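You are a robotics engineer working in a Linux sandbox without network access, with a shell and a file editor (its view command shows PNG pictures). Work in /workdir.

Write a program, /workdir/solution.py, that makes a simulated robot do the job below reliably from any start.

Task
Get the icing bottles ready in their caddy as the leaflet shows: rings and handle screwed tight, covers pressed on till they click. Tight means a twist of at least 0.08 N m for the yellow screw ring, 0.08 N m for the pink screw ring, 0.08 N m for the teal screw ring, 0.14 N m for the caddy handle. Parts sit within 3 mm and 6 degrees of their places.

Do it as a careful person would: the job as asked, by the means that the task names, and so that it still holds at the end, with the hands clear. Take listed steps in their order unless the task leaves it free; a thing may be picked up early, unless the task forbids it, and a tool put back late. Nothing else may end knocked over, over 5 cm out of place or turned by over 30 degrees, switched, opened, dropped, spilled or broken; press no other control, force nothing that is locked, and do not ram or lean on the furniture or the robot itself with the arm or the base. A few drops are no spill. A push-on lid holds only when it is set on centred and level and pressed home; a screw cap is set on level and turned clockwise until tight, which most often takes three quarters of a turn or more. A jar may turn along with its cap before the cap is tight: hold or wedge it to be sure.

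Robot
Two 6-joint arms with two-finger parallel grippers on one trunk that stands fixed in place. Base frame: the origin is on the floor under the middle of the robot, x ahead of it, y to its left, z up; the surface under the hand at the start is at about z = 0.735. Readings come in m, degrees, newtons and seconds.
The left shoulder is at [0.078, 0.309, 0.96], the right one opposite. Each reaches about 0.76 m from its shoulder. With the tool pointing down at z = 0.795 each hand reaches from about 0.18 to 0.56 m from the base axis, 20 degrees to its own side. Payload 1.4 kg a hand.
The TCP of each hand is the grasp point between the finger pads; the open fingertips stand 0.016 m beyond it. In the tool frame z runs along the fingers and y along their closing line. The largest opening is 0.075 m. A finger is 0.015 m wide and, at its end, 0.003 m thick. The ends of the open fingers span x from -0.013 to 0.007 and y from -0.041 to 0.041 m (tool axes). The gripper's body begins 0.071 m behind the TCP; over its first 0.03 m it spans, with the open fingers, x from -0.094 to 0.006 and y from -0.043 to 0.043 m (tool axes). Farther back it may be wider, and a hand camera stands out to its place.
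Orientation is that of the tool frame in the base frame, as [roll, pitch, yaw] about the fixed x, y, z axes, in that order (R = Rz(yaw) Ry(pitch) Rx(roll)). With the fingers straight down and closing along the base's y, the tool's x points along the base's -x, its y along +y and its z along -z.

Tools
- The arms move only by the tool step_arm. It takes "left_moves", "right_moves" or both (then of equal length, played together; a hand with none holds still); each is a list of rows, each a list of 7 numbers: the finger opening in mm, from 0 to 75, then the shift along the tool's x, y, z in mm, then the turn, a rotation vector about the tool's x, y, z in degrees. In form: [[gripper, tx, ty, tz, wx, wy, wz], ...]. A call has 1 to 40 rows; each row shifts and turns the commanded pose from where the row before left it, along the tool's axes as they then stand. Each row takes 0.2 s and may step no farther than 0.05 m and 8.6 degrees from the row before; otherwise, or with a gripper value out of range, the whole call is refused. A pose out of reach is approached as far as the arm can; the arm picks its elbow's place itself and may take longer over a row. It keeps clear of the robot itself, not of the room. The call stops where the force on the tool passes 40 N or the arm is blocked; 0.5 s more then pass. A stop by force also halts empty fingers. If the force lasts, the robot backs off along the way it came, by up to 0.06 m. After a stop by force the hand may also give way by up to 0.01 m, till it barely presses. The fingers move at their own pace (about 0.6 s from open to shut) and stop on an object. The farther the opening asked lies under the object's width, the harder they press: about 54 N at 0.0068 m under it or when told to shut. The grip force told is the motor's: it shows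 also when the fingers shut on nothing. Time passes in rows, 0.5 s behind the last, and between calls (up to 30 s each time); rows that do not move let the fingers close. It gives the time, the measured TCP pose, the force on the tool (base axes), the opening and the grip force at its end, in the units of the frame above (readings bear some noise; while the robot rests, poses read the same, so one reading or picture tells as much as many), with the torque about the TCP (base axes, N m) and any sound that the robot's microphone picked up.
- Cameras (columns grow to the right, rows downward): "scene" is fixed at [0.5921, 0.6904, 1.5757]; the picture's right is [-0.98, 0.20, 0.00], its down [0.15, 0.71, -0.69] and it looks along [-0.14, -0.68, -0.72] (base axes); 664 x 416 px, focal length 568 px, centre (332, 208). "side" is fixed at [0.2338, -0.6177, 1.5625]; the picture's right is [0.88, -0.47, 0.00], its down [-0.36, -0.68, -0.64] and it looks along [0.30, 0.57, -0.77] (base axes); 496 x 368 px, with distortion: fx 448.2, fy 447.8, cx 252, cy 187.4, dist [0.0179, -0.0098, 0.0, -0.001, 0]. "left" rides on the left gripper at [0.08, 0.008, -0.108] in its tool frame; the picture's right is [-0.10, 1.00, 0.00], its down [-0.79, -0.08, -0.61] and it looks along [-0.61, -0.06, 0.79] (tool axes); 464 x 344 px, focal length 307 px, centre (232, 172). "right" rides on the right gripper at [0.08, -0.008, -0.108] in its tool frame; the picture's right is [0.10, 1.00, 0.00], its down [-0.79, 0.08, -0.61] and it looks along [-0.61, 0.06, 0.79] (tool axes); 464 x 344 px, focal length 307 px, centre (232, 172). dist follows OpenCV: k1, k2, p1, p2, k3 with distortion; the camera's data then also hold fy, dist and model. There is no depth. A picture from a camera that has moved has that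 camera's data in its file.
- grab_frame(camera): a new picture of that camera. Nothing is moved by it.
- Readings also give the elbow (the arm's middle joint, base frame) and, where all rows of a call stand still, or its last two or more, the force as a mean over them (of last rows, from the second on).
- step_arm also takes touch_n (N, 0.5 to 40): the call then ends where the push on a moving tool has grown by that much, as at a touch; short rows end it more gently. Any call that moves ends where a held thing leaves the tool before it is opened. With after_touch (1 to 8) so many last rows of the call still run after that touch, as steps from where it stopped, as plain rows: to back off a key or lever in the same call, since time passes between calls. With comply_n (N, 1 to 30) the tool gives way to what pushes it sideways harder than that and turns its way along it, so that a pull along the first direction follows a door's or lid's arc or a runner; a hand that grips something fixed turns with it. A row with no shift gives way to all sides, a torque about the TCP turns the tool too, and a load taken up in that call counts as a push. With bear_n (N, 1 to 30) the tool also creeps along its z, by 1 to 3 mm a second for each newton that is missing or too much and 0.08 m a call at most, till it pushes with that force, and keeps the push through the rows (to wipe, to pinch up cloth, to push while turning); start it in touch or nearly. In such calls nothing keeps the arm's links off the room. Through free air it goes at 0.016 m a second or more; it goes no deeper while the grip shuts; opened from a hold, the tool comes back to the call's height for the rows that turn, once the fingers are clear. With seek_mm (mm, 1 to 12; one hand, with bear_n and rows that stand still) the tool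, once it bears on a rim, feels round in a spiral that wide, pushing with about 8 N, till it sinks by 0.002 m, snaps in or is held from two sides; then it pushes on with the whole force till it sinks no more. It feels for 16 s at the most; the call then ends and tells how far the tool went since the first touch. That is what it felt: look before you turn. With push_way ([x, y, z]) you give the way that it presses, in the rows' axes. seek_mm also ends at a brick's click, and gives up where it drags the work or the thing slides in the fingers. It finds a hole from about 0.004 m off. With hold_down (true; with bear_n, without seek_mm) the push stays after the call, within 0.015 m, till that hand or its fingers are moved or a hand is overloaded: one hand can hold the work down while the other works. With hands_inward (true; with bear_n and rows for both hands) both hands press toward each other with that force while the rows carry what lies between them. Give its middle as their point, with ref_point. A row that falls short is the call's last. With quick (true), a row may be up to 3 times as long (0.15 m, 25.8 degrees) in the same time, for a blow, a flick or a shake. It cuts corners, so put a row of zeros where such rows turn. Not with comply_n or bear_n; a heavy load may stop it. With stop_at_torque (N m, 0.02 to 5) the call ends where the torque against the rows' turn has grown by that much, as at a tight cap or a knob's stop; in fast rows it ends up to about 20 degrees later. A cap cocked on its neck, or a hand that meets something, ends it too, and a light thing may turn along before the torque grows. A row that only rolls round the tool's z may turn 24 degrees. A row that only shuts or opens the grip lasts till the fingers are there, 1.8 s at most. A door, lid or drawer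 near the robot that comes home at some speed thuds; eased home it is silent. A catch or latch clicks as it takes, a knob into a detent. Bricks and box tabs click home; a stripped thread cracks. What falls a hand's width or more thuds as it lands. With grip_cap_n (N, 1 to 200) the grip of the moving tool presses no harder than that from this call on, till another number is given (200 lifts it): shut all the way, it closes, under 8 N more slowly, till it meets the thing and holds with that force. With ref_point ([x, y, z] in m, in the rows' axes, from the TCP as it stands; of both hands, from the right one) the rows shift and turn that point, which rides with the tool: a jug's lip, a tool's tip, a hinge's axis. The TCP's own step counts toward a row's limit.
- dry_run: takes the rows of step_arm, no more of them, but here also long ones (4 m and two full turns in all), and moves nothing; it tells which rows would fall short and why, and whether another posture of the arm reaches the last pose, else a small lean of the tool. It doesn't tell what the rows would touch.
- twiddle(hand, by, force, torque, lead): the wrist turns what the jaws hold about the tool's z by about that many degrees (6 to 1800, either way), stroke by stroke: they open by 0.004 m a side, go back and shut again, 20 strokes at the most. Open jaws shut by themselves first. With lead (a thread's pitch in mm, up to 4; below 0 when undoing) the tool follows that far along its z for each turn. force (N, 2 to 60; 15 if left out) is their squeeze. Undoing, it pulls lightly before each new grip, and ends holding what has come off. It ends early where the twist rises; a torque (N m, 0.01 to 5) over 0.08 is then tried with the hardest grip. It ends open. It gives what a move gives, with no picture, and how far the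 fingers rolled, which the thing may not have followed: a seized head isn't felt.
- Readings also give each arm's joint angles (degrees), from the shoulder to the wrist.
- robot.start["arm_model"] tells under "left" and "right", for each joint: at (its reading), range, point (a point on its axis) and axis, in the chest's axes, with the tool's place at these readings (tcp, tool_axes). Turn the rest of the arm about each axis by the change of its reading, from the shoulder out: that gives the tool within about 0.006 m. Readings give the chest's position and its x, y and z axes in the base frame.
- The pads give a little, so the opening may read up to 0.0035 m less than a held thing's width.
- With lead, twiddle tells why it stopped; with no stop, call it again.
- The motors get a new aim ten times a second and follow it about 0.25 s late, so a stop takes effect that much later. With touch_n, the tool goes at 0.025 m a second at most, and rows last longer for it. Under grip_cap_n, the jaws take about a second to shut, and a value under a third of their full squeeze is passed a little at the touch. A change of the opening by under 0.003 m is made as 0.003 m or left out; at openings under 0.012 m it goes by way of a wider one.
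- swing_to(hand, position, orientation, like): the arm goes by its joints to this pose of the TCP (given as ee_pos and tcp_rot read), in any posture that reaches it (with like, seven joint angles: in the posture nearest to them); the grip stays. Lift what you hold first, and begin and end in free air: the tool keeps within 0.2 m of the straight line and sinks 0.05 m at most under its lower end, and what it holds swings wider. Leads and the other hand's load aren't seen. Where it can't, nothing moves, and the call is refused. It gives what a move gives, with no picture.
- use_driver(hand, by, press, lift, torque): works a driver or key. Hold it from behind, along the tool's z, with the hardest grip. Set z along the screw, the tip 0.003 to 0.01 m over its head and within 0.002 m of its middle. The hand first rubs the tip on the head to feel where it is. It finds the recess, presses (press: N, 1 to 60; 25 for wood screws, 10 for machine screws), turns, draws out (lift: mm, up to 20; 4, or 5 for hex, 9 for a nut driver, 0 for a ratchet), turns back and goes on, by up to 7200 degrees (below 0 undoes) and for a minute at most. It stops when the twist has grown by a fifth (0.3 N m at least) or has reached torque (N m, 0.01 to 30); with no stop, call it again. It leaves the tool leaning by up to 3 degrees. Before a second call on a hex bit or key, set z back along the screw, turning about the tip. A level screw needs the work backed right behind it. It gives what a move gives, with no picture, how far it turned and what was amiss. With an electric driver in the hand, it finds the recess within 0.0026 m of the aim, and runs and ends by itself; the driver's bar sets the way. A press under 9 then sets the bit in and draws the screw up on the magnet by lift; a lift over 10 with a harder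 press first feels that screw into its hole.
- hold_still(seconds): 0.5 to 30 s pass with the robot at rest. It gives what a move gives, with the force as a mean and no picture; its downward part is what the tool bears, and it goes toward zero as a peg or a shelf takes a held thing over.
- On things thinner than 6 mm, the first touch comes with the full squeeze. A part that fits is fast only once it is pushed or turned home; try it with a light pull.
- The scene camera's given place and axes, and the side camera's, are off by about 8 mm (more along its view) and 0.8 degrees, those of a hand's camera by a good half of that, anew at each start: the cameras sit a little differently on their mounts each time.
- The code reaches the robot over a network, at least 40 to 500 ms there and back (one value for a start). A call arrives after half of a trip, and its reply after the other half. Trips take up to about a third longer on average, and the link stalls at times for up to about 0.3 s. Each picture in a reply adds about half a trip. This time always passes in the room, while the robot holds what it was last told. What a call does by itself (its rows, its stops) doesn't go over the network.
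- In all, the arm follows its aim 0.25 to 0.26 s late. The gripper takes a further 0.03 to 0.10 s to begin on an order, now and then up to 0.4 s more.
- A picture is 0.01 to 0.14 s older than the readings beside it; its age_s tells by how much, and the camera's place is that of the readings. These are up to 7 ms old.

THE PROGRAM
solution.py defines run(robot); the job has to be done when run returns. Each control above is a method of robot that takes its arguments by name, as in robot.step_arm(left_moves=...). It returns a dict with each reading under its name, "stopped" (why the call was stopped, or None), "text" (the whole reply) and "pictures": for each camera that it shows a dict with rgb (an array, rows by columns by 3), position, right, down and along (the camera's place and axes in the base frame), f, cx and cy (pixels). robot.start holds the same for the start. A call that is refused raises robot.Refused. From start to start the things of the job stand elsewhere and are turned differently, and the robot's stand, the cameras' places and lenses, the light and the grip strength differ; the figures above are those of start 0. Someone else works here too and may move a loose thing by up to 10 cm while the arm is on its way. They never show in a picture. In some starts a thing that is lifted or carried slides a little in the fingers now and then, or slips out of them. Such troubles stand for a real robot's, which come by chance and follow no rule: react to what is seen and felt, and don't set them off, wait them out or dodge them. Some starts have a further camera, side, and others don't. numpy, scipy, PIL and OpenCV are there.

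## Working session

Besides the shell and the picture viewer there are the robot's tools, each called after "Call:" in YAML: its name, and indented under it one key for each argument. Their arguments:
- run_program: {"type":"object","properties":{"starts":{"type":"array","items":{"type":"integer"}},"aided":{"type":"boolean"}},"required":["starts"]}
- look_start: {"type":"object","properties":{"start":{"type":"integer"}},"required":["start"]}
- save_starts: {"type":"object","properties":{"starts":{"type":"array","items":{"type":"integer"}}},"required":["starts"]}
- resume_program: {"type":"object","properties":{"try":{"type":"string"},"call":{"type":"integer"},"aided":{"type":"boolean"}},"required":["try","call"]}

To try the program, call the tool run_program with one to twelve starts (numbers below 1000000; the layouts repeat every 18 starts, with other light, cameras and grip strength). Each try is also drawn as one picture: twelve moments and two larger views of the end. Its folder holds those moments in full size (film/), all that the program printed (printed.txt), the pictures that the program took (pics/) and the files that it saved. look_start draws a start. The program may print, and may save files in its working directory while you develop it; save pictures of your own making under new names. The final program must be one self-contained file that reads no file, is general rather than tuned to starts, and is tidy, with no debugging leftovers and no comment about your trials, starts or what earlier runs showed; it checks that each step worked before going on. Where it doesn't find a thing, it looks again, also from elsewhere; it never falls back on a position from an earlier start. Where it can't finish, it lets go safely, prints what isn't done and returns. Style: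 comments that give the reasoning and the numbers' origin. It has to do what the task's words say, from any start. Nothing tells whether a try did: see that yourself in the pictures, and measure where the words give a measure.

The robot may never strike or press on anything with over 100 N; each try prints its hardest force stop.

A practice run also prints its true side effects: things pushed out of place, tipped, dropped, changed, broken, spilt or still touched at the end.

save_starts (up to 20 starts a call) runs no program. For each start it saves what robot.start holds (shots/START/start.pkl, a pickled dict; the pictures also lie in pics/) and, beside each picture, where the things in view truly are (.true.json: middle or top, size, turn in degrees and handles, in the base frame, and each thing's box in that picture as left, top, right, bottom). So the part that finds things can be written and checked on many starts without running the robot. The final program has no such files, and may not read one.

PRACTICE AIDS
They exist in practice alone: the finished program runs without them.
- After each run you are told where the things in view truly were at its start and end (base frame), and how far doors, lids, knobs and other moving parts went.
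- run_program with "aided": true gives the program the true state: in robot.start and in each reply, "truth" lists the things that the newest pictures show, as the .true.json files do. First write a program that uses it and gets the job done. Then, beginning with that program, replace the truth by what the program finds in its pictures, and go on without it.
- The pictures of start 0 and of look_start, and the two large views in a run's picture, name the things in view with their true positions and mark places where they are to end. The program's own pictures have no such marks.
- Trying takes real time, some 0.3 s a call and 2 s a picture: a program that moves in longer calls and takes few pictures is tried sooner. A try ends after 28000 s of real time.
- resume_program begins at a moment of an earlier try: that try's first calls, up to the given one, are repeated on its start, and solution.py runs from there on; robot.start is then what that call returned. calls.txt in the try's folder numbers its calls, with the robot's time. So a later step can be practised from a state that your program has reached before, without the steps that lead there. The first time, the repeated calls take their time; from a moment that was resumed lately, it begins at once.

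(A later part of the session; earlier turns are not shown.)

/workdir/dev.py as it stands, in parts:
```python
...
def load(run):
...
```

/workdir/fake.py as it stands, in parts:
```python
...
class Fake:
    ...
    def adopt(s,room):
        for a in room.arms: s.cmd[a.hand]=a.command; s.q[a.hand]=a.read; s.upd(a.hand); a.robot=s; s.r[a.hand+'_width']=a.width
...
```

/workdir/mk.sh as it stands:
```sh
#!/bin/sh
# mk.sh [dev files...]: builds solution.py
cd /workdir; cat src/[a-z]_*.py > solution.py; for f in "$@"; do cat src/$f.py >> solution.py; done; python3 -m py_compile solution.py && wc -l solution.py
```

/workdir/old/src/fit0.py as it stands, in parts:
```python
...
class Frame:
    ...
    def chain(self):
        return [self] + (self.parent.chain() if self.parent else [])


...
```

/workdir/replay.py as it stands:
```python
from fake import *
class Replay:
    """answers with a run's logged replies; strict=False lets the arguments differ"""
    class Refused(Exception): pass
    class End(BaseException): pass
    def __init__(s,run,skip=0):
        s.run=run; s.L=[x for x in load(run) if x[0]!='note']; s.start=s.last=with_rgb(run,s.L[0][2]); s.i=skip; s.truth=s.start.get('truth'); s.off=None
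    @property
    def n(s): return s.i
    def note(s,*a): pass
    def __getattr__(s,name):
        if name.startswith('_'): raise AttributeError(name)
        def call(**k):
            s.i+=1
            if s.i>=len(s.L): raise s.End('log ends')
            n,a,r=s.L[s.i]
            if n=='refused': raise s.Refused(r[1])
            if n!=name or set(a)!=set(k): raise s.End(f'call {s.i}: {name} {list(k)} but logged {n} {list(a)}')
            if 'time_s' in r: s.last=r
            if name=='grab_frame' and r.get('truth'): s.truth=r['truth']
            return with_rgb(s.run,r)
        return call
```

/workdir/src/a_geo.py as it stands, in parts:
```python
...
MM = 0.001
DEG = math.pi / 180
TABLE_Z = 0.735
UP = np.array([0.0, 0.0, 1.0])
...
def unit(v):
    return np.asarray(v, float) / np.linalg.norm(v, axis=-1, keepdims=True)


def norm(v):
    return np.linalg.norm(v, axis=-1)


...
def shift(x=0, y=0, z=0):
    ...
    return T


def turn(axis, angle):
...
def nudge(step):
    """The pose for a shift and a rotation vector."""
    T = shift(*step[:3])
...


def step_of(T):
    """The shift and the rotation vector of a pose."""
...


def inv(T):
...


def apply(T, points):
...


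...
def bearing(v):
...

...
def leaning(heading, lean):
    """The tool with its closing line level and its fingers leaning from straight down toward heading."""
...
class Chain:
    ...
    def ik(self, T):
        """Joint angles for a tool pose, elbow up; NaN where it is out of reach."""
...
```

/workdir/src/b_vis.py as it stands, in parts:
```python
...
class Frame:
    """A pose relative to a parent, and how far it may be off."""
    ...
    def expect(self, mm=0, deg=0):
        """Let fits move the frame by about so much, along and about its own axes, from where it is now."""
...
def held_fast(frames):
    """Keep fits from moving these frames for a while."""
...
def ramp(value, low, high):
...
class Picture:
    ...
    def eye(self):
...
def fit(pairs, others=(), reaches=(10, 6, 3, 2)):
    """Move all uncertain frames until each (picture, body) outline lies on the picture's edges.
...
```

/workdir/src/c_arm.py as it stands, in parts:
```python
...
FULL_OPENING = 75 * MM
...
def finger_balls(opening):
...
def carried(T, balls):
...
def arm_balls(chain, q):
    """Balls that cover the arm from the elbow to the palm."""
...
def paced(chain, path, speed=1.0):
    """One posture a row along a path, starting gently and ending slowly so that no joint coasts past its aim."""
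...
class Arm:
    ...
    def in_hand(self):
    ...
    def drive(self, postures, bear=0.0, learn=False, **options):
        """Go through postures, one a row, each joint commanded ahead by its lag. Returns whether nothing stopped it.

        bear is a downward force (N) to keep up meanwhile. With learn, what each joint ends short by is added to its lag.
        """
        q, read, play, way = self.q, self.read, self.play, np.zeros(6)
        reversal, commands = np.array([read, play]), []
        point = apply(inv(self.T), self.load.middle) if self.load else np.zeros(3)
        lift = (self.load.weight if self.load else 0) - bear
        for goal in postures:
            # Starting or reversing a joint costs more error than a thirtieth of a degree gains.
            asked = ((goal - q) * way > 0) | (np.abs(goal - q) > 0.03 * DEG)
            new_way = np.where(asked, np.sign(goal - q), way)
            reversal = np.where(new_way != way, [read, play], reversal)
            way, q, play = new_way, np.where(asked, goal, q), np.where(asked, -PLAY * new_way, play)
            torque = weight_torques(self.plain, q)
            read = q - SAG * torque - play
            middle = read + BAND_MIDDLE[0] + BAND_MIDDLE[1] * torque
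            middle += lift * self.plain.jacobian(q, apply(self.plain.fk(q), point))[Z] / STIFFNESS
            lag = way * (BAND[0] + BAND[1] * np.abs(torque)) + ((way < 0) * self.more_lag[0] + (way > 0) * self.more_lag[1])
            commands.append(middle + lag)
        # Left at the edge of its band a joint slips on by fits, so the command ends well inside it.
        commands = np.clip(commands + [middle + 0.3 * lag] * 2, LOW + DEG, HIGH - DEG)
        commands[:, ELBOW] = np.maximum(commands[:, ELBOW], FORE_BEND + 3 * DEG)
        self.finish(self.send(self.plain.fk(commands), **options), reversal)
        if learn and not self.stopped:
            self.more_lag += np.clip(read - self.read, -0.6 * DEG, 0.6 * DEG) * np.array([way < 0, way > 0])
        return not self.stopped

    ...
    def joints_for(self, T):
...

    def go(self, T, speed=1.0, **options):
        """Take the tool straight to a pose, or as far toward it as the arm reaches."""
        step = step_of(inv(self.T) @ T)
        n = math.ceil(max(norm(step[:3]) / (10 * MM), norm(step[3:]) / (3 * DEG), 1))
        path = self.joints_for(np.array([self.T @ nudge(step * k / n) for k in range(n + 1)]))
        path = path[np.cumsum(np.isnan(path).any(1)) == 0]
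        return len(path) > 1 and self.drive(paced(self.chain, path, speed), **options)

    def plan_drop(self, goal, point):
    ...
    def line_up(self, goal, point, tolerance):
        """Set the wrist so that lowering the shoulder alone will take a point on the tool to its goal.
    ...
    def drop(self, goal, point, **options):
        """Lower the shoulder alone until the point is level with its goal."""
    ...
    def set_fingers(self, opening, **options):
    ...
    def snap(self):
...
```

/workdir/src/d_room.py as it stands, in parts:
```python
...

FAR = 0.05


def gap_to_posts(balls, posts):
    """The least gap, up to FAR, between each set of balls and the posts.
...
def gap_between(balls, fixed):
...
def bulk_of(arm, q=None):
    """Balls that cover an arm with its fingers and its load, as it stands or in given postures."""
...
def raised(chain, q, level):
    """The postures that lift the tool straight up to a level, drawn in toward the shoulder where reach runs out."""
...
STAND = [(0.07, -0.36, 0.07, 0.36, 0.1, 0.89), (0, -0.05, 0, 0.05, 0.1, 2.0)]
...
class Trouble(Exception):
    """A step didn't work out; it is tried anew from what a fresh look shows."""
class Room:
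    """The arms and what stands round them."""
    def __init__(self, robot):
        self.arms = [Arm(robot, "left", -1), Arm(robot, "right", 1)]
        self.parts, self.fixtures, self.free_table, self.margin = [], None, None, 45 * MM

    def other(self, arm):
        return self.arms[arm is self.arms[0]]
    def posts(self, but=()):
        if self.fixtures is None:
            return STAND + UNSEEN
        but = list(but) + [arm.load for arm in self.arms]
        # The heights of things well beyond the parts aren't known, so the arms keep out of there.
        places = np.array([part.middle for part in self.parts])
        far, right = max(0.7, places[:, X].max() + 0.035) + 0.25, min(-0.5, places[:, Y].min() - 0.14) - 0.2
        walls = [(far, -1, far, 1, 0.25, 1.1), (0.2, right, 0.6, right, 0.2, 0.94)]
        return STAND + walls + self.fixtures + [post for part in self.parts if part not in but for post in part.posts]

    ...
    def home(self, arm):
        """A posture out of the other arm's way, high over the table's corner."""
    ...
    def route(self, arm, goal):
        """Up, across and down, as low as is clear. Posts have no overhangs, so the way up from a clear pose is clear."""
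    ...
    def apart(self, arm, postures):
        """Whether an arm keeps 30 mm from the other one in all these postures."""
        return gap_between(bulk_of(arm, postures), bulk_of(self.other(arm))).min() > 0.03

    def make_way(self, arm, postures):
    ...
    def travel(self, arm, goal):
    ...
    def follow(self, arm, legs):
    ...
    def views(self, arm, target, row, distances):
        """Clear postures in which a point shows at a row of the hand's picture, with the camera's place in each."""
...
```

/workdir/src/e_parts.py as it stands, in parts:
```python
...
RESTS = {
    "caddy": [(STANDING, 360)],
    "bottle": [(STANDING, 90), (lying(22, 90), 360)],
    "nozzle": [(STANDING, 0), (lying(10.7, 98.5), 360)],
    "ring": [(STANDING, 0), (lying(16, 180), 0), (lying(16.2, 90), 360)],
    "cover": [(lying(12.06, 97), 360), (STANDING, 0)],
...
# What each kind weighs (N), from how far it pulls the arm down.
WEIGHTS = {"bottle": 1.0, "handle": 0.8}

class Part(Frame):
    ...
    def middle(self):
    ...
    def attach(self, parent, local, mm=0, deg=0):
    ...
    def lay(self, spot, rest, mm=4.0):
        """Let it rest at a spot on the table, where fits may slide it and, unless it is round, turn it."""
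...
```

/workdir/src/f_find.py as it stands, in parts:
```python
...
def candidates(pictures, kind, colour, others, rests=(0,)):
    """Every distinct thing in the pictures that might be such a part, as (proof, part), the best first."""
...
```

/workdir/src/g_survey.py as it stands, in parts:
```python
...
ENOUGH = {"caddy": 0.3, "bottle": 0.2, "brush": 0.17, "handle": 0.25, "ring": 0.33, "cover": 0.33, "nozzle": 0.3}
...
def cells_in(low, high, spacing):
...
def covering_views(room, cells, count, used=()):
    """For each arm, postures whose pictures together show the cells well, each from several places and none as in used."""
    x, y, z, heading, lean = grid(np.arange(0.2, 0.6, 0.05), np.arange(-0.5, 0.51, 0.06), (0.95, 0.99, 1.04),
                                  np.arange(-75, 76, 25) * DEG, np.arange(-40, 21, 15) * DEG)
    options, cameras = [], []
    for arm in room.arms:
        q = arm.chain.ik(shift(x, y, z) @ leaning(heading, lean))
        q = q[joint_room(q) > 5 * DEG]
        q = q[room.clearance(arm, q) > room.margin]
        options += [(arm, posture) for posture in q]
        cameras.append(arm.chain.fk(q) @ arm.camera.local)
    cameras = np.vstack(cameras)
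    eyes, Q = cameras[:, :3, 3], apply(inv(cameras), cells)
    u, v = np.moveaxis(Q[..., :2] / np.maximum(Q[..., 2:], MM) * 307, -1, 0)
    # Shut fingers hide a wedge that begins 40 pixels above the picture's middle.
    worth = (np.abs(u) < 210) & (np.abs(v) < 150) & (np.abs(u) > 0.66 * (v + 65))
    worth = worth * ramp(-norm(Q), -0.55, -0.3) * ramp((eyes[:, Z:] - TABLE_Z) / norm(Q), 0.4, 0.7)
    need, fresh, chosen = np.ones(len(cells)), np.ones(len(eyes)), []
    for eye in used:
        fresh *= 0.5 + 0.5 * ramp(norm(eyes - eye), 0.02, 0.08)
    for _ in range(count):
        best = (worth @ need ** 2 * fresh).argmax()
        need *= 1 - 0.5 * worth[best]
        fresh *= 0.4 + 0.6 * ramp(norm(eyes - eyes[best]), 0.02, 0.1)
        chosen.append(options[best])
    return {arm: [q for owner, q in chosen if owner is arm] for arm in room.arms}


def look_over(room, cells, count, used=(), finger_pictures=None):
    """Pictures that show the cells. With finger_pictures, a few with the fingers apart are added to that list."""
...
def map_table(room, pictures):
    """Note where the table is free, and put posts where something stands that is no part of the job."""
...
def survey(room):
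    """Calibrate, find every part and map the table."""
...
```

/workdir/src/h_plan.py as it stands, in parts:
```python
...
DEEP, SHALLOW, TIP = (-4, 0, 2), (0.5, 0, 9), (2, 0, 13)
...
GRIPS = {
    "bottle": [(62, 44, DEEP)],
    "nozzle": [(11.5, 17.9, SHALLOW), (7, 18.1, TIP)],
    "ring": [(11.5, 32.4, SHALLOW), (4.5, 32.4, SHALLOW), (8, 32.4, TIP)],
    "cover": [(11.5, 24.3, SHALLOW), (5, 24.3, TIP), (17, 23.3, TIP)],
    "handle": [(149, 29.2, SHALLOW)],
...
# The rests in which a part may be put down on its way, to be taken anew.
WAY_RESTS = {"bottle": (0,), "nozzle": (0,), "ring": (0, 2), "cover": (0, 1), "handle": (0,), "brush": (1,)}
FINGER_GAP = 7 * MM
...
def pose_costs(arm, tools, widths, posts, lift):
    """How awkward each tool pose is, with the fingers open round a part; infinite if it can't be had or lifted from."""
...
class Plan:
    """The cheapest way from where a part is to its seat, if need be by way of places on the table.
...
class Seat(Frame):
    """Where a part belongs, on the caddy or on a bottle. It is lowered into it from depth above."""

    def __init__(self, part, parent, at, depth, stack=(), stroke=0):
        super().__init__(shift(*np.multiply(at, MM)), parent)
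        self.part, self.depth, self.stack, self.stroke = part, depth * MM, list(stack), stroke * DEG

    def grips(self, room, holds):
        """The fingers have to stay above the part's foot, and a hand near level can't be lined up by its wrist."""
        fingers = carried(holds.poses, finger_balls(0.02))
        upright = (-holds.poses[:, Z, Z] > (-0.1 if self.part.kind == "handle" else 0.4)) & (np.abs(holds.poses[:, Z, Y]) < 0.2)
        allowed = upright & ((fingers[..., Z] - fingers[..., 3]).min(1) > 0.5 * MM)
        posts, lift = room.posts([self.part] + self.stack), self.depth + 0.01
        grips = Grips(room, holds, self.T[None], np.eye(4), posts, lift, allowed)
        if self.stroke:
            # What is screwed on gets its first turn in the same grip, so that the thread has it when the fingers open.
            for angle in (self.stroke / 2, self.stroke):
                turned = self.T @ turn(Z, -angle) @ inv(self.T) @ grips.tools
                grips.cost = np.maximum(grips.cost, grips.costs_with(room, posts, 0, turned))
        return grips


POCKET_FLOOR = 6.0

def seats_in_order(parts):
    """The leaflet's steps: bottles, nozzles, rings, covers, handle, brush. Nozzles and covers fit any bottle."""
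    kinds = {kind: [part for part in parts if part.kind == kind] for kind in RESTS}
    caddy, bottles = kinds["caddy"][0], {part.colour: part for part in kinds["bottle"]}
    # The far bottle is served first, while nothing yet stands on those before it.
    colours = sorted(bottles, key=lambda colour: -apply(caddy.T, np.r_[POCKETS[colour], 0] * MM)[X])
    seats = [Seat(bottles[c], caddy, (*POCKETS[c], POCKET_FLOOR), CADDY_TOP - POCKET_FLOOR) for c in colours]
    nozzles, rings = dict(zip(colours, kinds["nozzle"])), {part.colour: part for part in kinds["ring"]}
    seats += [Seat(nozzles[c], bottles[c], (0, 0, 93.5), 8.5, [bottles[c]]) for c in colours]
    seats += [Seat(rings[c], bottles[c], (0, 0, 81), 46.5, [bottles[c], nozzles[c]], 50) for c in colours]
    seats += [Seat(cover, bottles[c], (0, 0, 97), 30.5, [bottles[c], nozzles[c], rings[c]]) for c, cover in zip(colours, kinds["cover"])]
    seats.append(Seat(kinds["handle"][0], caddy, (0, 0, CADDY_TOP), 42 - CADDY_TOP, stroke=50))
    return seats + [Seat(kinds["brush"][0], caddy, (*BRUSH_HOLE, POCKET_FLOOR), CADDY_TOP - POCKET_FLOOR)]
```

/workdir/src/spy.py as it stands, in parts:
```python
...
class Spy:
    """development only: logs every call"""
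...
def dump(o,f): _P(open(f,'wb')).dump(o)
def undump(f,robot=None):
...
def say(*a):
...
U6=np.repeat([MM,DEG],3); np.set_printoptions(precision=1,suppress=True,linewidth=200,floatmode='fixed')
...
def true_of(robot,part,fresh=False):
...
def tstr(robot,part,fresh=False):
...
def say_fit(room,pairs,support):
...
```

```bash
cd /workdir; cp -r src old/src_012; python3 - <<'E'
import re
def sub(f,a,b):
    s=open(f).read(); assert s.count(a)==1,(f,a,s.count(a)); open(f,'w').write(s.replace(a,b))
sub('src/e_parts.py','"bottle": 1.0','"bottle": 2.0')
# arm
sub('src/c_arm.py','''        bear is a downward force (N) to keep up meanwhile. With learn, what each joint ends short by is added to its lag.
''','''        bear is a downward force (N), for all rows or for each. With learn, what each joint ends short by is added to its lag.
''')
sub('src/c_arm.py','''        lift = (self.load.weight if self.load else 0) - bear
        for goal in postures:
''','''        lifts = (self.load.weight if self.load else 0) - np.broadcast_to(bear, len(postures))
        for goal, lift in zip(postures, lifts):
''')
sub('src/c_arm.py','''    def go(self, T, speed=1.0, **options):
        """Take the tool straight to a pose, or as far toward it as the arm reaches."""
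        step = step_of(inv(self.T) @ T)
        n = math.ceil(max(norm(step[:3]) / (10 * MM), norm(step[3:]) / (3 * DEG), 1))
        path = self.joints_for(np.array([self.T @ nudge(step * k / n) for k in range(n + 1)]))
        path = path[np.cumsum(np.isnan(path).any(1)) == 0]
        return len(path) > 1 and self.drive(paced(self.chain, path, speed), **options)
''','''    def go(self, poses, speed, **options):
        """Take the tool straight from pose to pose, or as far as the arm reaches."""
        path = [self.T]
        for T in np.reshape(poses, (-1, 4, 4)):
            step = step_of(inv(path[-1]) @ T)
            n = math.ceil(max(norm(step[:3]) / (10 * MM), norm(step[3:]) / (3 * DEG), 1))
            path += [path[-1] @ nudge(step * k / n) for k in range(1, n + 1)]
        path = self.joints_for(np.array(path))
        path = path[np.cumsum(np.isnan(path).any(1)) == 0]
        return len(path) > 1 and self.drive(paced(self.chain, path, speed), **options)

    def press(self, force):
        """Bear down on what is held, gradually, and ease off again."""
        ramp_up = np.linspace(0, force, 2 + math.ceil(force / 4))[1:]
        forces = np.r_[ramp_up, force, force, ramp_up[::-1], 0]
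        return self.drive([self.q] * len(forces), forces)
''')
sub('src/d_room.py','''        """Whether an arm keeps 30 mm from the other one in all these postures."""
        return gap_between(bulk_of(arm, postures), bulk_of(self.other(arm))).min() > 0.03
''','''        """Whether an arm keeps clear of the other one in all these postures."""
        return gap_between(bulk_of(arm, postures), bulk_of(self.other(arm))).min() > ARM_GAP
''')
sub('src/d_room.py','''FAR = 0.05
''','''FAR = 0.05
# The robot itself refuses to bring its arms nearer to each other than about 55 mm between these balls.
ARM_GAP = 0.075
''')
sub('src/h_plan.py','''    def __init__(self, part, parent, at, depth, stack=(), stroke=0):
        super().__init__(shift(*np.multiply(at, MM)), parent)
        self.part, self.depth, self.stack, self.stroke = part, depth * MM, list(stack), stroke * DEG
''','''    def __init__(self, part, parent, at, depth, rim=None, stack=(), stroke=0):
        super().__init__(shift(*np.multiply(at, MM)), parent)
        self.part, self.depth, self.rim = part, depth * MM, (rim or depth) * MM
        self.stack, self.stroke = list(stack), stroke * DEG
''')
sub('src/h_plan.py','It is lowered into it from depth above."""','It is lowered into it from depth above; the close fit begins at rim."""')
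sub('src/h_plan.py','POCKET_FLOOR = 6.0','POCKET_FLOOR = 8.0')
sub('src/h_plan.py','(0, 0, 93.5), 8.5, [bottles[c]])','(0, 0, 93.5), 8.5, stack=[bottles[c]])')
sub('src/h_plan.py','(0, 0, 81), 46.5, [bottles[c], nozzles[c]], 50)','(0, 0, 81), 46.5, 13.3, [bottles[c], nozzles[c]], 50)')
sub('src/h_plan.py','(0, 0, 97), 30.5, [bottles[c]','(0, 0, 97), 30.5, 10.3, [bottles[c]')
sub('src/h_plan.py','"bottle": (0,), "nozzle"','"bottle": (0, 1), "nozzle"')
# survey: only free arms look
sub('src/g_survey.py','''    for arm in room.arms:
        q = arm.chain.ik(shift(x, y, z) @ leaning(heading, lean))''','''    free = [arm for arm in room.arms if not arm.load]
    for arm in free:
        q = arm.chain.ik(shift(x, y, z) @ leaning(heading, lean))''')
sub('src/g_survey.py','if owner is arm] for arm in room.arms}','if owner is arm] for arm in free}')
sub('src/g_survey.py','"""For each arm, postures whose','"""For each free arm, postures whose')
sub('src/d_room.py','''        self.parts, self.fixtures, self.free_table, self.margin = [], None, None, 45 * MM
''','''        self.parts, self.fixtures, self.free_table, self.margin = [], None, None, 45 * MM
        self.doubts = []
''')
sub('src/d_room.py','return STAND + walls + self.fixtures + [post','return STAND + walls + self.fixtures + self.doubts + [post')
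E
cat > src/i_work.py <<'E'
# ---------------------------------------------------------------- looking at the work

class Lost(Trouble):
    """A part isn't where it was believed to be."""

    def __init__(self, part):
        super().__init__(f"the {part.name} is not where it was")
        self.part = part


# An outline that is in its right place is borne out by 0.22 to 0.7; on the bare table by under 0.1.
BORNE_OUT = 0.16


def examine(room, pictures, parts, reaches=(12, 8, 5, 3, 2)):
    """Fit parts to pictures. Returns for each how well its outline is borne out, 0 to 1."""
    pairs = [(pic, part) for part in parts for pic in pictures]
    support = fit(pairs, room.parts + [arm.tool for arm in room.arms], reaches)
    say_fit(room, pairs, support)
    points = np.reshape([(s.sum(), len(s)) for s in support], (len(parts), -1, 2)).sum(1)
    return dict(zip(parts, points[:, 0] / (points[:, 1] + 5)))


def watch(room, arm, target, postures):
    """Bring the other hand's camera to where it sees a point from the side, clear of the arm in the given postures."""
    other = room.other(arm)
    other.opening = FULL_OPENING
    q, eyes = room.views(other, target, 120, np.arange(0.18, 0.56, 0.03))
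    distance, way = norm(eyes - target), unit(eyes - target)
    line = np.concatenate([target + way[:, None] * np.arange(0.035, 0.2, 0.012)[:, None], np.zeros((len(q), 14, 1))], 2)
    hand = np.vstack([arm_balls(arm.chain, arm.q), carried(arm.T, finger_balls(arm.width))])
    free = np.minimum(gap_to_posts(line, room.posts()), gap_between(line, hand))
    own = unit(apply(arm.T, arm.camera.local[:3, 3]) - target)
    cost = (distance / 0.1 + 3 * (way @ own) ** 2 + 6 * (way[:, Z] - 0.4) ** 2 + 4 * ramp(-free, -0.02, 0.005)
            + 0.4 * np.abs(q - other.q).max(1))
    busy = bulk_of(arm, postures).reshape(-1, 4)
    for k in np.argsort(cost)[:600]:
        balls = bulk_of(other, q[k])
        if (norm(balls[:, None, :3] - busy[:, :3]) - balls[:, 3:] - busy[:, 3]).min() > ARM_GAP:
            legs = room.route(other, q[k])
            if room.apart(other, np.vstack(legs)):
                room.follow(other, legs)
                say('  watch d %.2f angle %.0f elev %.0f free %.0f cost %.1f' % (distance[k], np.arccos(way[k] @ own) / DEG, np.arcsin(way[k, Z]) / DEG, free[k] / MM, cost[k]))
                return
    raise Trouble("the other hand found no place to watch from")


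def look_at_seat(room, seat, reaches=(12, 8, 5, 3, 2)):
    """Fit a part that is at or over its seat, and what bears the seat, to both hands' pictures."""
    caddy = room.parts[0]
    caddy.parent.expect((1, 1, 0.2), (0, 0, 0.6))
    return examine(room, [arm.snap() for arm in room.arms], [seat.part, caddy] + seat.stack, reaches)


def find_again(room, part):
    """Look for a part near where it last was, then all over the table, in any way that it may rest."""
    last = part.middle
    # Until it is found it may stand anywhere within the 10 cm by which things get moved.
    room.doubts = [(*last[:2], *last[:2], 0.1 + part.width / 2, TABLE_Z + min(part.length, 0.11))]
    others = [other for other in room.parts if other is not part and all(other is not arm.load for arm in room.arms)]
    pictures = []
    for low, high, count in ((last - 0.13, last + 0.13, 4), (last - 0.16, last + 0.16, 4), ((0.2, -0.5), (0.79, 0.51), 14)):
        pictures += look_over(room, cells_in(low, high, 0.03), count, [pic.eye for pic in pictures])
        with held_fast(pic.frame.parent for pic in pictures):
            found = candidates(pictures, part.kind, part.colour, others, range(len(RESTS[part.kind])))
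        say('  find', part.name, [('%.2f' % s, p.rest, p.middle / MM) for s, p in found[:3]])
        if found and found[0][0] > ENOUGH[part.kind]:
            room.doubts = []
            return part.lay(found[0][1].parent.local, found[0][1].rest)
    raise Trouble(f"the {part.name} was not found again")


# ---------------------------------------------------------------- taking and leaving parts

SQUEEZE = {"bottle": 30, "nozzle": 15, "ring": 20, "cover": 30, "handle": 50, "brush": 20}
PADS = np.multiply(SHALLOW, MM)


def above(arm, T, distance):
    return raised(arm.chain, arm.chain.ik(T), T[Z, 3] + distance)


def rise(arm, distance):
    path = raised(arm.chain, arm.q, arm.T[Z, 3] + distance)
    return len(path) > 1 and arm.drive(paced(arm.chain, path, 0.5))


def top_of(parts):
    return max(post[5] for part in parts for post in part.posts)


def reach_for(room, arm, part, tool, width, stack=()):
    """Bring the open fingers round a part from above, correcting the aim by pictures. Returns the aim in the part's frame."""
    hold = inv(part.T) @ tool
    arm.opening = width + 2 * FINGER_GAP
    path = above(arm, tool, top_of([part, *stack]) - tool[Z, 3] + 0.03)
    room.make_way(arm, path)
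    room.travel(arm, path[-1])
    for reaches in ((12, 8, 5, 3, 2), (6, 4, 2)):
        if part.rest is not None:
            part.parent.expect((2, 2, 0.3), part.parent.sigma[3:] / DEG)
        if examine(room, [arm.snap()], [part, *stack], reaches)[part] < BORNE_OUT:
            raise Lost(part)
        if len(reaches) > 3:
            arm.go(shift(0, 0, 8 * MM) @ part.T @ hold, 0.4, learn=True)
    arm.line_up(part.T @ hold, PADS, 1.2 * MM)
    arm.drop(shift(0, 0, -MM) @ part.T @ hold, PADS)
    say('  at', (part.T @ hold - arm.T)[:3, 3] / MM, arm.force)
    return hold


def grip(arm, width, squeeze):
    """Shut the fingers, and tell whether they met something of this width. The pads give by up to 3.5 mm."""
    arm.set_fingers(0, grip_cap_n=squeeze)
    say('  grip width %.1f of %.1f force %.1f' % (arm.width / MM, width / MM, arm.reply[arm.hand + '_grip_force']))
    return abs(arm.width - width + MM) < 3.5 * MM


def pick_up(room, part, plan):
    arm = plan.arm
    say('pick', part.name, arm.hand, 'lean %.0f cost %.1f rest %s' % (np.arccos(-plan.tool[Z, Z]) / DEG, plan.cost, plan.rest))
    hold = reach_for(room, arm, part, plan.tool, plan.width)
    if not grip(arm, plan.width, SQUEEZE[part.kind]):
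        raise Lost(part)
    # The pads centre the part and square it up; it keeps only its offset in their plane.
    pads = shift(*PADS)
    offset = step_of(inv(arm.T @ pads) @ part.T @ hold @ pads) * (1, 0, 1, 0, 1, 0)
    part.attach(Frame(pads @ nudge(offset), arm.tool), inv(hold @ pads))
    arm.load = part
    rise(arm, 0.05)
    look_in_hand(room, arm)


def loosen(arm):
    """Let the next fit slide and swivel the held part between the pads."""
    if arm.width < 6 * MM:
        raise Lost(arm.load)
    arm.load.parent.expect((2.5, 0.3, 2.5), (0.7, 4, 0.7))


def look_in_hand(room, arm):
    loosen(arm)
    if examine(room, [arm.snap()], [arm.load])[arm.load] < BORNE_OUT:
        raise Lost(arm.load)
    say('  in hand', arm.load.parent.offset() / U6, 'width %.1f' % (arm.width / MM), arm.force)


def open_fingers(arm):
    arm.set_fingers(min(FULL_OPENING, arm.width + 2 * FINGER_GAP))


def put_down(room, arm, plan):
    part = arm.load
    room.travel(arm, above(arm, plan.tool, 0.014)[-1])
    look_in_hand(room, arm)
    goal = plan.then @ inv(arm.in_hand)
    arm.go([shift(0, 0, 6 * MM) @ goal, shift(0, 0, -4 * MM) @ goal], 0.15)
    say('  put down', step_of(part.T @ inv(plan.then))[3:] / DEG, (part.T - plan.then)[:3, 3] / MM, arm.force)
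    lies = RESTS[part.kind][plan.rest][0][X, Z] > 0.5
    part.lay(shift(*part.T[:2, 3], TABLE_Z) @ turn(Z, bearing(part.T[:3, Z if lies else X])), plan.rest)
    arm.load = None
    open_fingers(arm)
    rise(arm, top_of([part]) - arm.T[Z, 3] + 0.035)
    if examine(room, [arm.snap()], [part])[part] < BORNE_OUT:
        raise Lost(part)


def fetch(room, seat):
    """Take a part, by way of the table if need be, until it is held in a way that suits its seat."""
    for _ in range(10):
        plan = Plan(room, seat.part, seat)
        if not plan.arm.load:
            pick_up(room, seat.part, plan)
        elif plan.rest is None:
            return plan
        else:
            put_down(room, plan.arm, plan)
    raise Trouble(f"the {seat.part.name} could not be turned into a fitting grip")


# ---------------------------------------------------------------- setting a part into its seat

# The pockets and the brush's hole leave 0.8 mm of play and have no chamfer, and the arm lands up to 3 mm off. So these
# parts go in tilted (deg), the low edge of the foot (mm from the axis) set back (mm), and are then slid against the wall.
LEAD_IN = {"bottle": (9, 26.5, 4.5), "brush": (12, 5.5, 2.5)}


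def lead_in(room, arm, seat, seated):
    """The tilted pose relative to the upright one, and the slide toward the wall, in the direction that suits the arm."""
    if seat.part.kind not in LEAD_IN:
        return np.eye(4), np.eye(4)
    tilt, edge, back = LEAD_IN[seat.part.kind]
    ways = turn(Z, np.arange(45, 360, 90) * DEG)
    leads = ways @ shift((edge - back) * MM) @ turn(Y, tilt * DEG) @ shift(-edge * MM) @ inv(ways)
    tools = seated.T @ shift(0, 0, seat.rim) @ leads @ inv(arm.in_hand)
    best = pose_costs(arm, tools, np.full(4, arm.width), room.posts(), 0.015).argmin()
    return leads[best], ways[best] @ shift(back * MM) @ inv(ways[best])


def hover(room, arm, seat, entry):
    """Set the held part just above the entry pose, as seen from two sides."""
    part = arm.load
    for last in (False, False, False, True):
        loosen(arm)
        support = look_at_seat(room, seat)
        for thing in (part, room.parts[0]):
            if support[thing] < BORNE_OUT:
                raise Lost(thing)
        off = step_of(inv(entry.T) @ part.T)
        say('  over', off / U6, 'grip', part.parent.offset() / U6)
        if last or norm(off[:2]) < 3 * MM and 3 * MM < off[Z] < 12 * MM and norm(off[3:]) < 1.5 * DEG:
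            return
        arm.go(shift(0, 0, 7 * MM) @ entry.T @ inv(arm.in_hand), 0.3, learn=True)


def enter(room, arm, seat, seated, lead, slide):
    """Lower the part from where it hovers. Returns whether it got past the rim and down."""
    part, from_part = arm.load, inv(arm.in_hand)

    def tool(level, pose=np.eye(4)):
        return seated.T @ shift(0, 0, level) @ pose @ from_part

    if seat.depth > seat.rim:
        # The nozzle's cone leads the way.
        arm.go(tool(seat.rim + 6 * MM), 0.15, learn=True)
        say('  on cone', step_of(inv(seated.T) @ part.T) / U6, arm.force)
    elif part.kind != "bottle":
        foot = arm.in_hand[:3, 3]
        ok = arm.line_up(tool(seat.rim - MM, lead), foot, 0.5 * MM)
        arm.drop(tool(seat.rim - 4 * MM, lead), foot)
        say('  dropped', ok, step_of(inv(seated.T @ lead) @ part.T) / U6, arm.force)
    if part.kind in LEAD_IN:
        arm.go([tool(seat.rim + 2 * MM, lead)] * (part.kind == "bottle") + [tool(seat.rim - 4 * MM, lead)], 0.1)
        say('  dipped', step_of(inv(seated.T @ lead) @ part.T) / U6, arm.force)
        arm.go([tool(seat.rim - 6 * MM, slide @ slide @ lead), tool(seat.rim - 11 * MM, slide)], 0.15)
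    else:
        arm.go(tool(max(seat.rim - 10 * MM, -MM)), 0.1)
    say('  entered', step_of(inv(seated.T) @ part.T) / U6, arm.force, tstr(arm.robot, part, True))
    if (part.T - seated.T)[Z, 3] > seat.rim - 2.5 * MM:
        return False
    arm.go(tool(-MM), 0.1)
    arm.press(3)
    loosen(arm)
    look_at_seat(room, seat, (6, 4, 2))
    say('  seen', step_of(inv(seated.T) @ part.T) / U6)
    return (part.T - seated.T)[Z, 3] < seat.rim - 4 * MM


def insert(room, seat, plan):
    """Carry the held part to its seat and set it in. Returns the seat, turned as the part is."""
    arm = plan.arm
    seated = Frame(turn(Z, bearing((inv(seat.T) @ plan.then)[:3, X])), seat)
    lead, slide = lead_in(room, arm, seat, seated)
    entry = Frame(shift(0, 0, seat.depth) @ lead, seated)
    path = np.vstack([above(arm, plan.tool, seat.depth + 0.06)[::2], above(arm, entry.T @ inv(arm.in_hand), 0.014)])
    room.make_way(arm, path)
    room.travel(arm, path[-1])
    watch(room, arm, apply(seat.T, UP * (seat.depth + 0.012)), path)
    for _ in range(5):
        hover(room, arm, seat, entry)
        if enter(room, arm, seat, seated, lead, slide):
            return seated
        say('  NO ENTRY')
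        rise(arm, (entry.T - arm.load.T)[Z, 3] + 0.008)
    raise Trouble(f"the {seat.part.name} did not go in")


def leave(arm, seated):
    """Let go of a part that is in its seat; later fits may move it by the play that it has there."""
    part, arm.load = arm.load, None
    part.attach(seated, shift(0, 0, max(0, (part.T - seated.T)[Z, 3])), 1, (1, 1, 1.5 * (part.kind == "bottle")))
    open_fingers(arm)


def withdraw(arm, seat):
    rise(arm, top_of([seat.part] + seat.stack) - arm.T[Z, 3] + 0.035)


# ---------------------------------------------------------------- screwing

def about(part, angles):
    """Clockwise turns about the upright through a part's middle."""
    axis = shift(*part.middle)
    return axis @ turn(Z, -np.asarray(angles)) @ inv(axis)


def best_stroke(room, seat):
    """The arm, the tool's first pose and the angle of the longest easy stroke round a part that stands in its seat."""
    along, width, pad = GRIPS[seat.part.kind][0]
    headings, options = np.arange(180, -180, -5) * DEG, []
    posts, grip_point = room.posts([seat.part] + seat.stack), apply(seat.part.T, UP * along * MM)
    for arm in room.arms:
        for lean in np.arange(0, 51, 5) * DEG:
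            tools = shift(*grip_point) @ leaning(headings, lean) @ shift(*np.multiply(pad, -MM))
            cost = pose_costs(arm, tools, np.full(len(tools), width * MM), posts, 0.02)
            for steps in (6, 10, 14, 18, 24):
                worst = np.lib.stride_tricks.sliding_window_view(cost, steps + 1).max(1)
                options.append((worst.min() + 20 / steps, arm, tools[worst.argmin()], steps * 5 * DEG))
    cost, *stroke = min(options, key=lambda option: option[0])
    say('  stroke plan', stroke[0].hand, 'lean %.0f angle %.0f cost %.1f' % (np.arccos(-stroke[1][Z, Z]) / DEG, stroke[2] / DEG, cost))
    if np.isinf(cost):
        raise Trouble(f"no way was found to turn the {seat.part.name}")
    return stroke
E
cat > src/exp7.py <<'E'
def sounds(arm): return {k:v for k,v in arm.reply.items() if not any(w in k for w in ('left','right','chest','truth','text','time_s','pictures')) and v}
def stroke_log(room,arm,part,angle,step,bear,total):
    robot=arm.robot; T0=arm.T; A=about(part,np.arange(0,angle+1e-6,5*DEG)); n=round(step/5); lag=0
    for k in range(0,len(A)-1,n):
        G=shift(0,0,arm.T[2,3]-T0[2,3])@A[k+1:k+n+1]@T0
        arm.go(G,0.6,bear=bear); e=step_of(G[-1]@inv(arm.T))[3:]/DEG; lag=e[2]
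        say('   turn %d'%(total+5*min(k+n,len(A)-1)),'lag',e,(G[-1]-arm.T)[:3,3]/MM,'z %.1f'%((arm.T[2,3]-TABLE_Z)/MM),'F',arm.force,'M %.2f'%arm.reply[arm.hand+'_wrist_torque'][2],tstr(robot,part,True),'|',tstr(robot,room.parts[0],True)[-18:],sounds(arm))
    arm.drive([arm.q])
def yaw_of(robot,part):
    t=true_of(robot,part,True); return t['yaw'] if t else 0
def screw_exp(room,arm,seat,seated,squeezes):
    part=seat.part; robot=arm.robot
    room.make_way(arm,arm.joints_for(about(part,np.linspace(0,seat.stroke,4))@arm.T))
    arm.snap(); stroke_log(room,arm,part,seat.stroke,25,3,0); total=50
    leave(arm,seated); withdraw(arm,seat)
    arm,tool,angle=best_stroke(room,seat); width=GRIPS[part.kind][0][1]*MM
    room.make_way(arm,arm.joints_for(about(part,np.linspace(0,angle,8))@tool))
    reach_for(room,arm,part,tool,width,seat.stack); dump(room,'screw_%d.pkl'%robot.n)
    for s in range(14):
        grip(arm,width,squeezes[0]); y=yaw_of(robot,part)
        stroke_log(room,arm,part,angle,20,2,total); total+=round(angle/DEG)
        got=(y-yaw_of(robot,part))%360
        open_fingers(arm)
        if got<angle/DEG*0.5 or got>300: squeezes=squeezes[1:]; say('  slipped')
        if not squeezes: break
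        arm.go(about(part,np.linspace(angle,0,12)[1:])@tool,0.8,learn=True); say('  back',(tool-arm.T)[:3,3]/MM)
    withdraw(arm,seat)
def main(robot,room=None,first=0):
    if room is None:
        room=Room(robot); say('missing',survey(room)); room.seats=seats_in_order(room.parts)
    for i,seat in list(enumerate(room.seats))[first:]:
        dump(room,'ck%02d_%d.pkl'%(i,robot.n)); say('== step',i,'t %.0f'%robot.last['time_s'],'call',robot.n)
        part=seat.part
        for attempt in range(4):
            try:
                plan=fetch(room,seat); arm=plan.arm; seated=insert(room,seat,plan); break
            except Trouble as e:
                say('TROUBLE',e,[a.reply['stopped'] for a in room.arms],tstr(robot,part,True))
                for a in room.arms:
                    if a.load and a.width<6*MM or a.load and getattr(e,'part',None) is a.load:
                        p=a.load; p.lay(shift(*p.middle[:2],TABLE_Z),0); a.load=None
                    if not a.load: a.set_fingers(FULL_OPENING if a.width>6*MM else 0.03)
                    rise(a,0.06)
                if isinstance(e,Lost): find_again(room,e.part)
        else: raise Trouble('gave up')
        if seat.stroke: screw_exp(room,arm,seat,seated,{6:[4,7,10],7:[7,14,25],8:[10,30,54]}.get(i,[8,15,30]))
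        else:
            if part.kind=='cover':
                for f in (6,9,12,16,20,25,30):
                    arm.press(f); say('   press',f,step_of(inv(seated.T)@part.T)/U6,tstr(robot,part,True),sounds(arm))
                    if 'click' in arm.reply['text'] or arm.stopped: break
            leave(arm,seated); withdraw(arm,seat)
        part.expect(2,(3,3,3*(part.kind=='bottle')))
        look_at_seat(room,seat); say('  final',step_of(part.local)/U6)
        part.expect(*{'bottle':((0.6,0.6,0.5),(0.7,0.7,1.5))}.get(part.kind,(0.5,(1,1,0))))
    for a in room.arms: room.travel(a,room.home(a))
def run(robot):
    try: main(Spy(robot))
    except Exception as e: say(_tb.format_exc()); print(repr(e))
E
cat > r5.py <<'E'
from replay import *
G=lib('spy',sys.argv[1]); globals().update({k:v for k,v in G.items() if not k.startswith('__') and k not in('load','runs')})
os.chdir('/workdir/tmp'); f=Fake(G,0); f.truth=None; f.r['time_s']=0
room,pics=undump('/workdir/runs/011_start%s/survey.pkl'%sys.argv[2],f); room.doubts=[]; map_table(room,pics); f.adopt(room)
for p in room.parts: p.weight=WEIGHTS.get(p.kind,0)
room.seats=seats_in_order(room.parts)
def examine(room,pictures,parts,reaches=None):
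    pairs=[(p,b) for b in parts for p in pictures]; fit(pairs,room.parts,()); return {p:1 for p in parts}
G['examine']=examine
def grip(arm,width,sq): arm.set_fingers(width); return True
G['grip']=grip; f.r.update({h+'_grip_force':0 for h in('left','right')}); G['dump']=lambda *a:0
main(f,room)
E
time python3 r5.py exp7 0 2>&1 | tail -8; grep -v '   turn\|  over\|back' tmp/say.txt | cut -c1-150 | grep -i 'step\|pick\|watch\|plan\|TROUBLE\|NO EN'
```

```text
== step 0 t 0 call 0
pick pink bottle left lean 36 cost 2.2 rest None
  watch d 0.30 angle 79 elev 16 free 22 cost 3.6
== step 1 t 57 call 21
pick yellow bottle left lean 12 cost 0.7 rest None
  watch d 0.30 angle 84 elev 16 free 22 cost 3.2
== step 2 t 104 call 41
pick teal bottle left lean 12 cost 0.9 rest None
  watch d 0.33 angle 101 elev 16 free 22 cost 4.0
== step 3 t 160 call 62
pick nozzle right lean 36 cost 1.9 rest None
  watch d 0.30 angle 97 elev 16 free 22 cost 3.5
== step 4 t 212 call 82
pick nozzle right lean 44 cost 2.9 rest None
  watch d 0.30 angle 90 elev 16 free 21 cost 3.6
== step 5 t 268 call 103
pick nozzle left lean 32 cost 1.5 rest None
  watch d 0.30 angle 86 elev 22 free 20 cost 3.4
== step 6 t 319 call 123
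pick pink ring right lean 36 cost 1.9 rest None
  watch d 0.30 angle 97 elev 16 free 14 cost 4.6
  stroke plan left lean 30 angle 120 cost 1.9
== step 7 t 475 call 183
pick yellow ring right lean 28 cost 1.4 rest None
  watch d 0.30 angle 95 elev 16 free 14 cost 4.5
  stroke plan left lean 15 angle 120 cost 1.2
== step 8 t 631 call 243
pick teal ring right lean 16 cost 0.8 rest None
  watch d 0.30 angle 90 elev 16 free 14 cost 4.5
  stroke plan left lean 15 angle 120 cost 1.4
== step 9 t 789 call 304
pick cover right lean 33 cost 4.5 rest None
  watch d 0.30 angle 96 elev 10 free 20 cost 4.0
== step 10 t 873 call 331
pick cover right lean 33 cost 4.4 rest None
  watch d 0.30 angle 86 elev 10 free 19 cost 3.9
== step 11 t 958 call 358
pick cover right lean 33 cost 3.1 rest None
  watch d 0.27 angle 105 elev 10 free 19 cost 3.8
== step 12 t 1034 call 383
pick handle left lean 21 cost 5.7 rest 0
pick handle left lean 31 cost 2.5 rest None
  watch d 0.27 angle 88 elev 16 free 8 cost 5.4
  stroke plan left lean 25 angle 120 cost 1.7
== step 13 t 1220 call 456
pick brush left lean 4 cost 0.9 rest None
  watch d 0.36 angle 87 elev 16 free 22 cost 4.2
real	0m14.861s
user	0m14.455s
sys	0m0.380s
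```

```bash
cd /workdir; ./mk.sh spy exp7
```

```text
1915 solution.py
```

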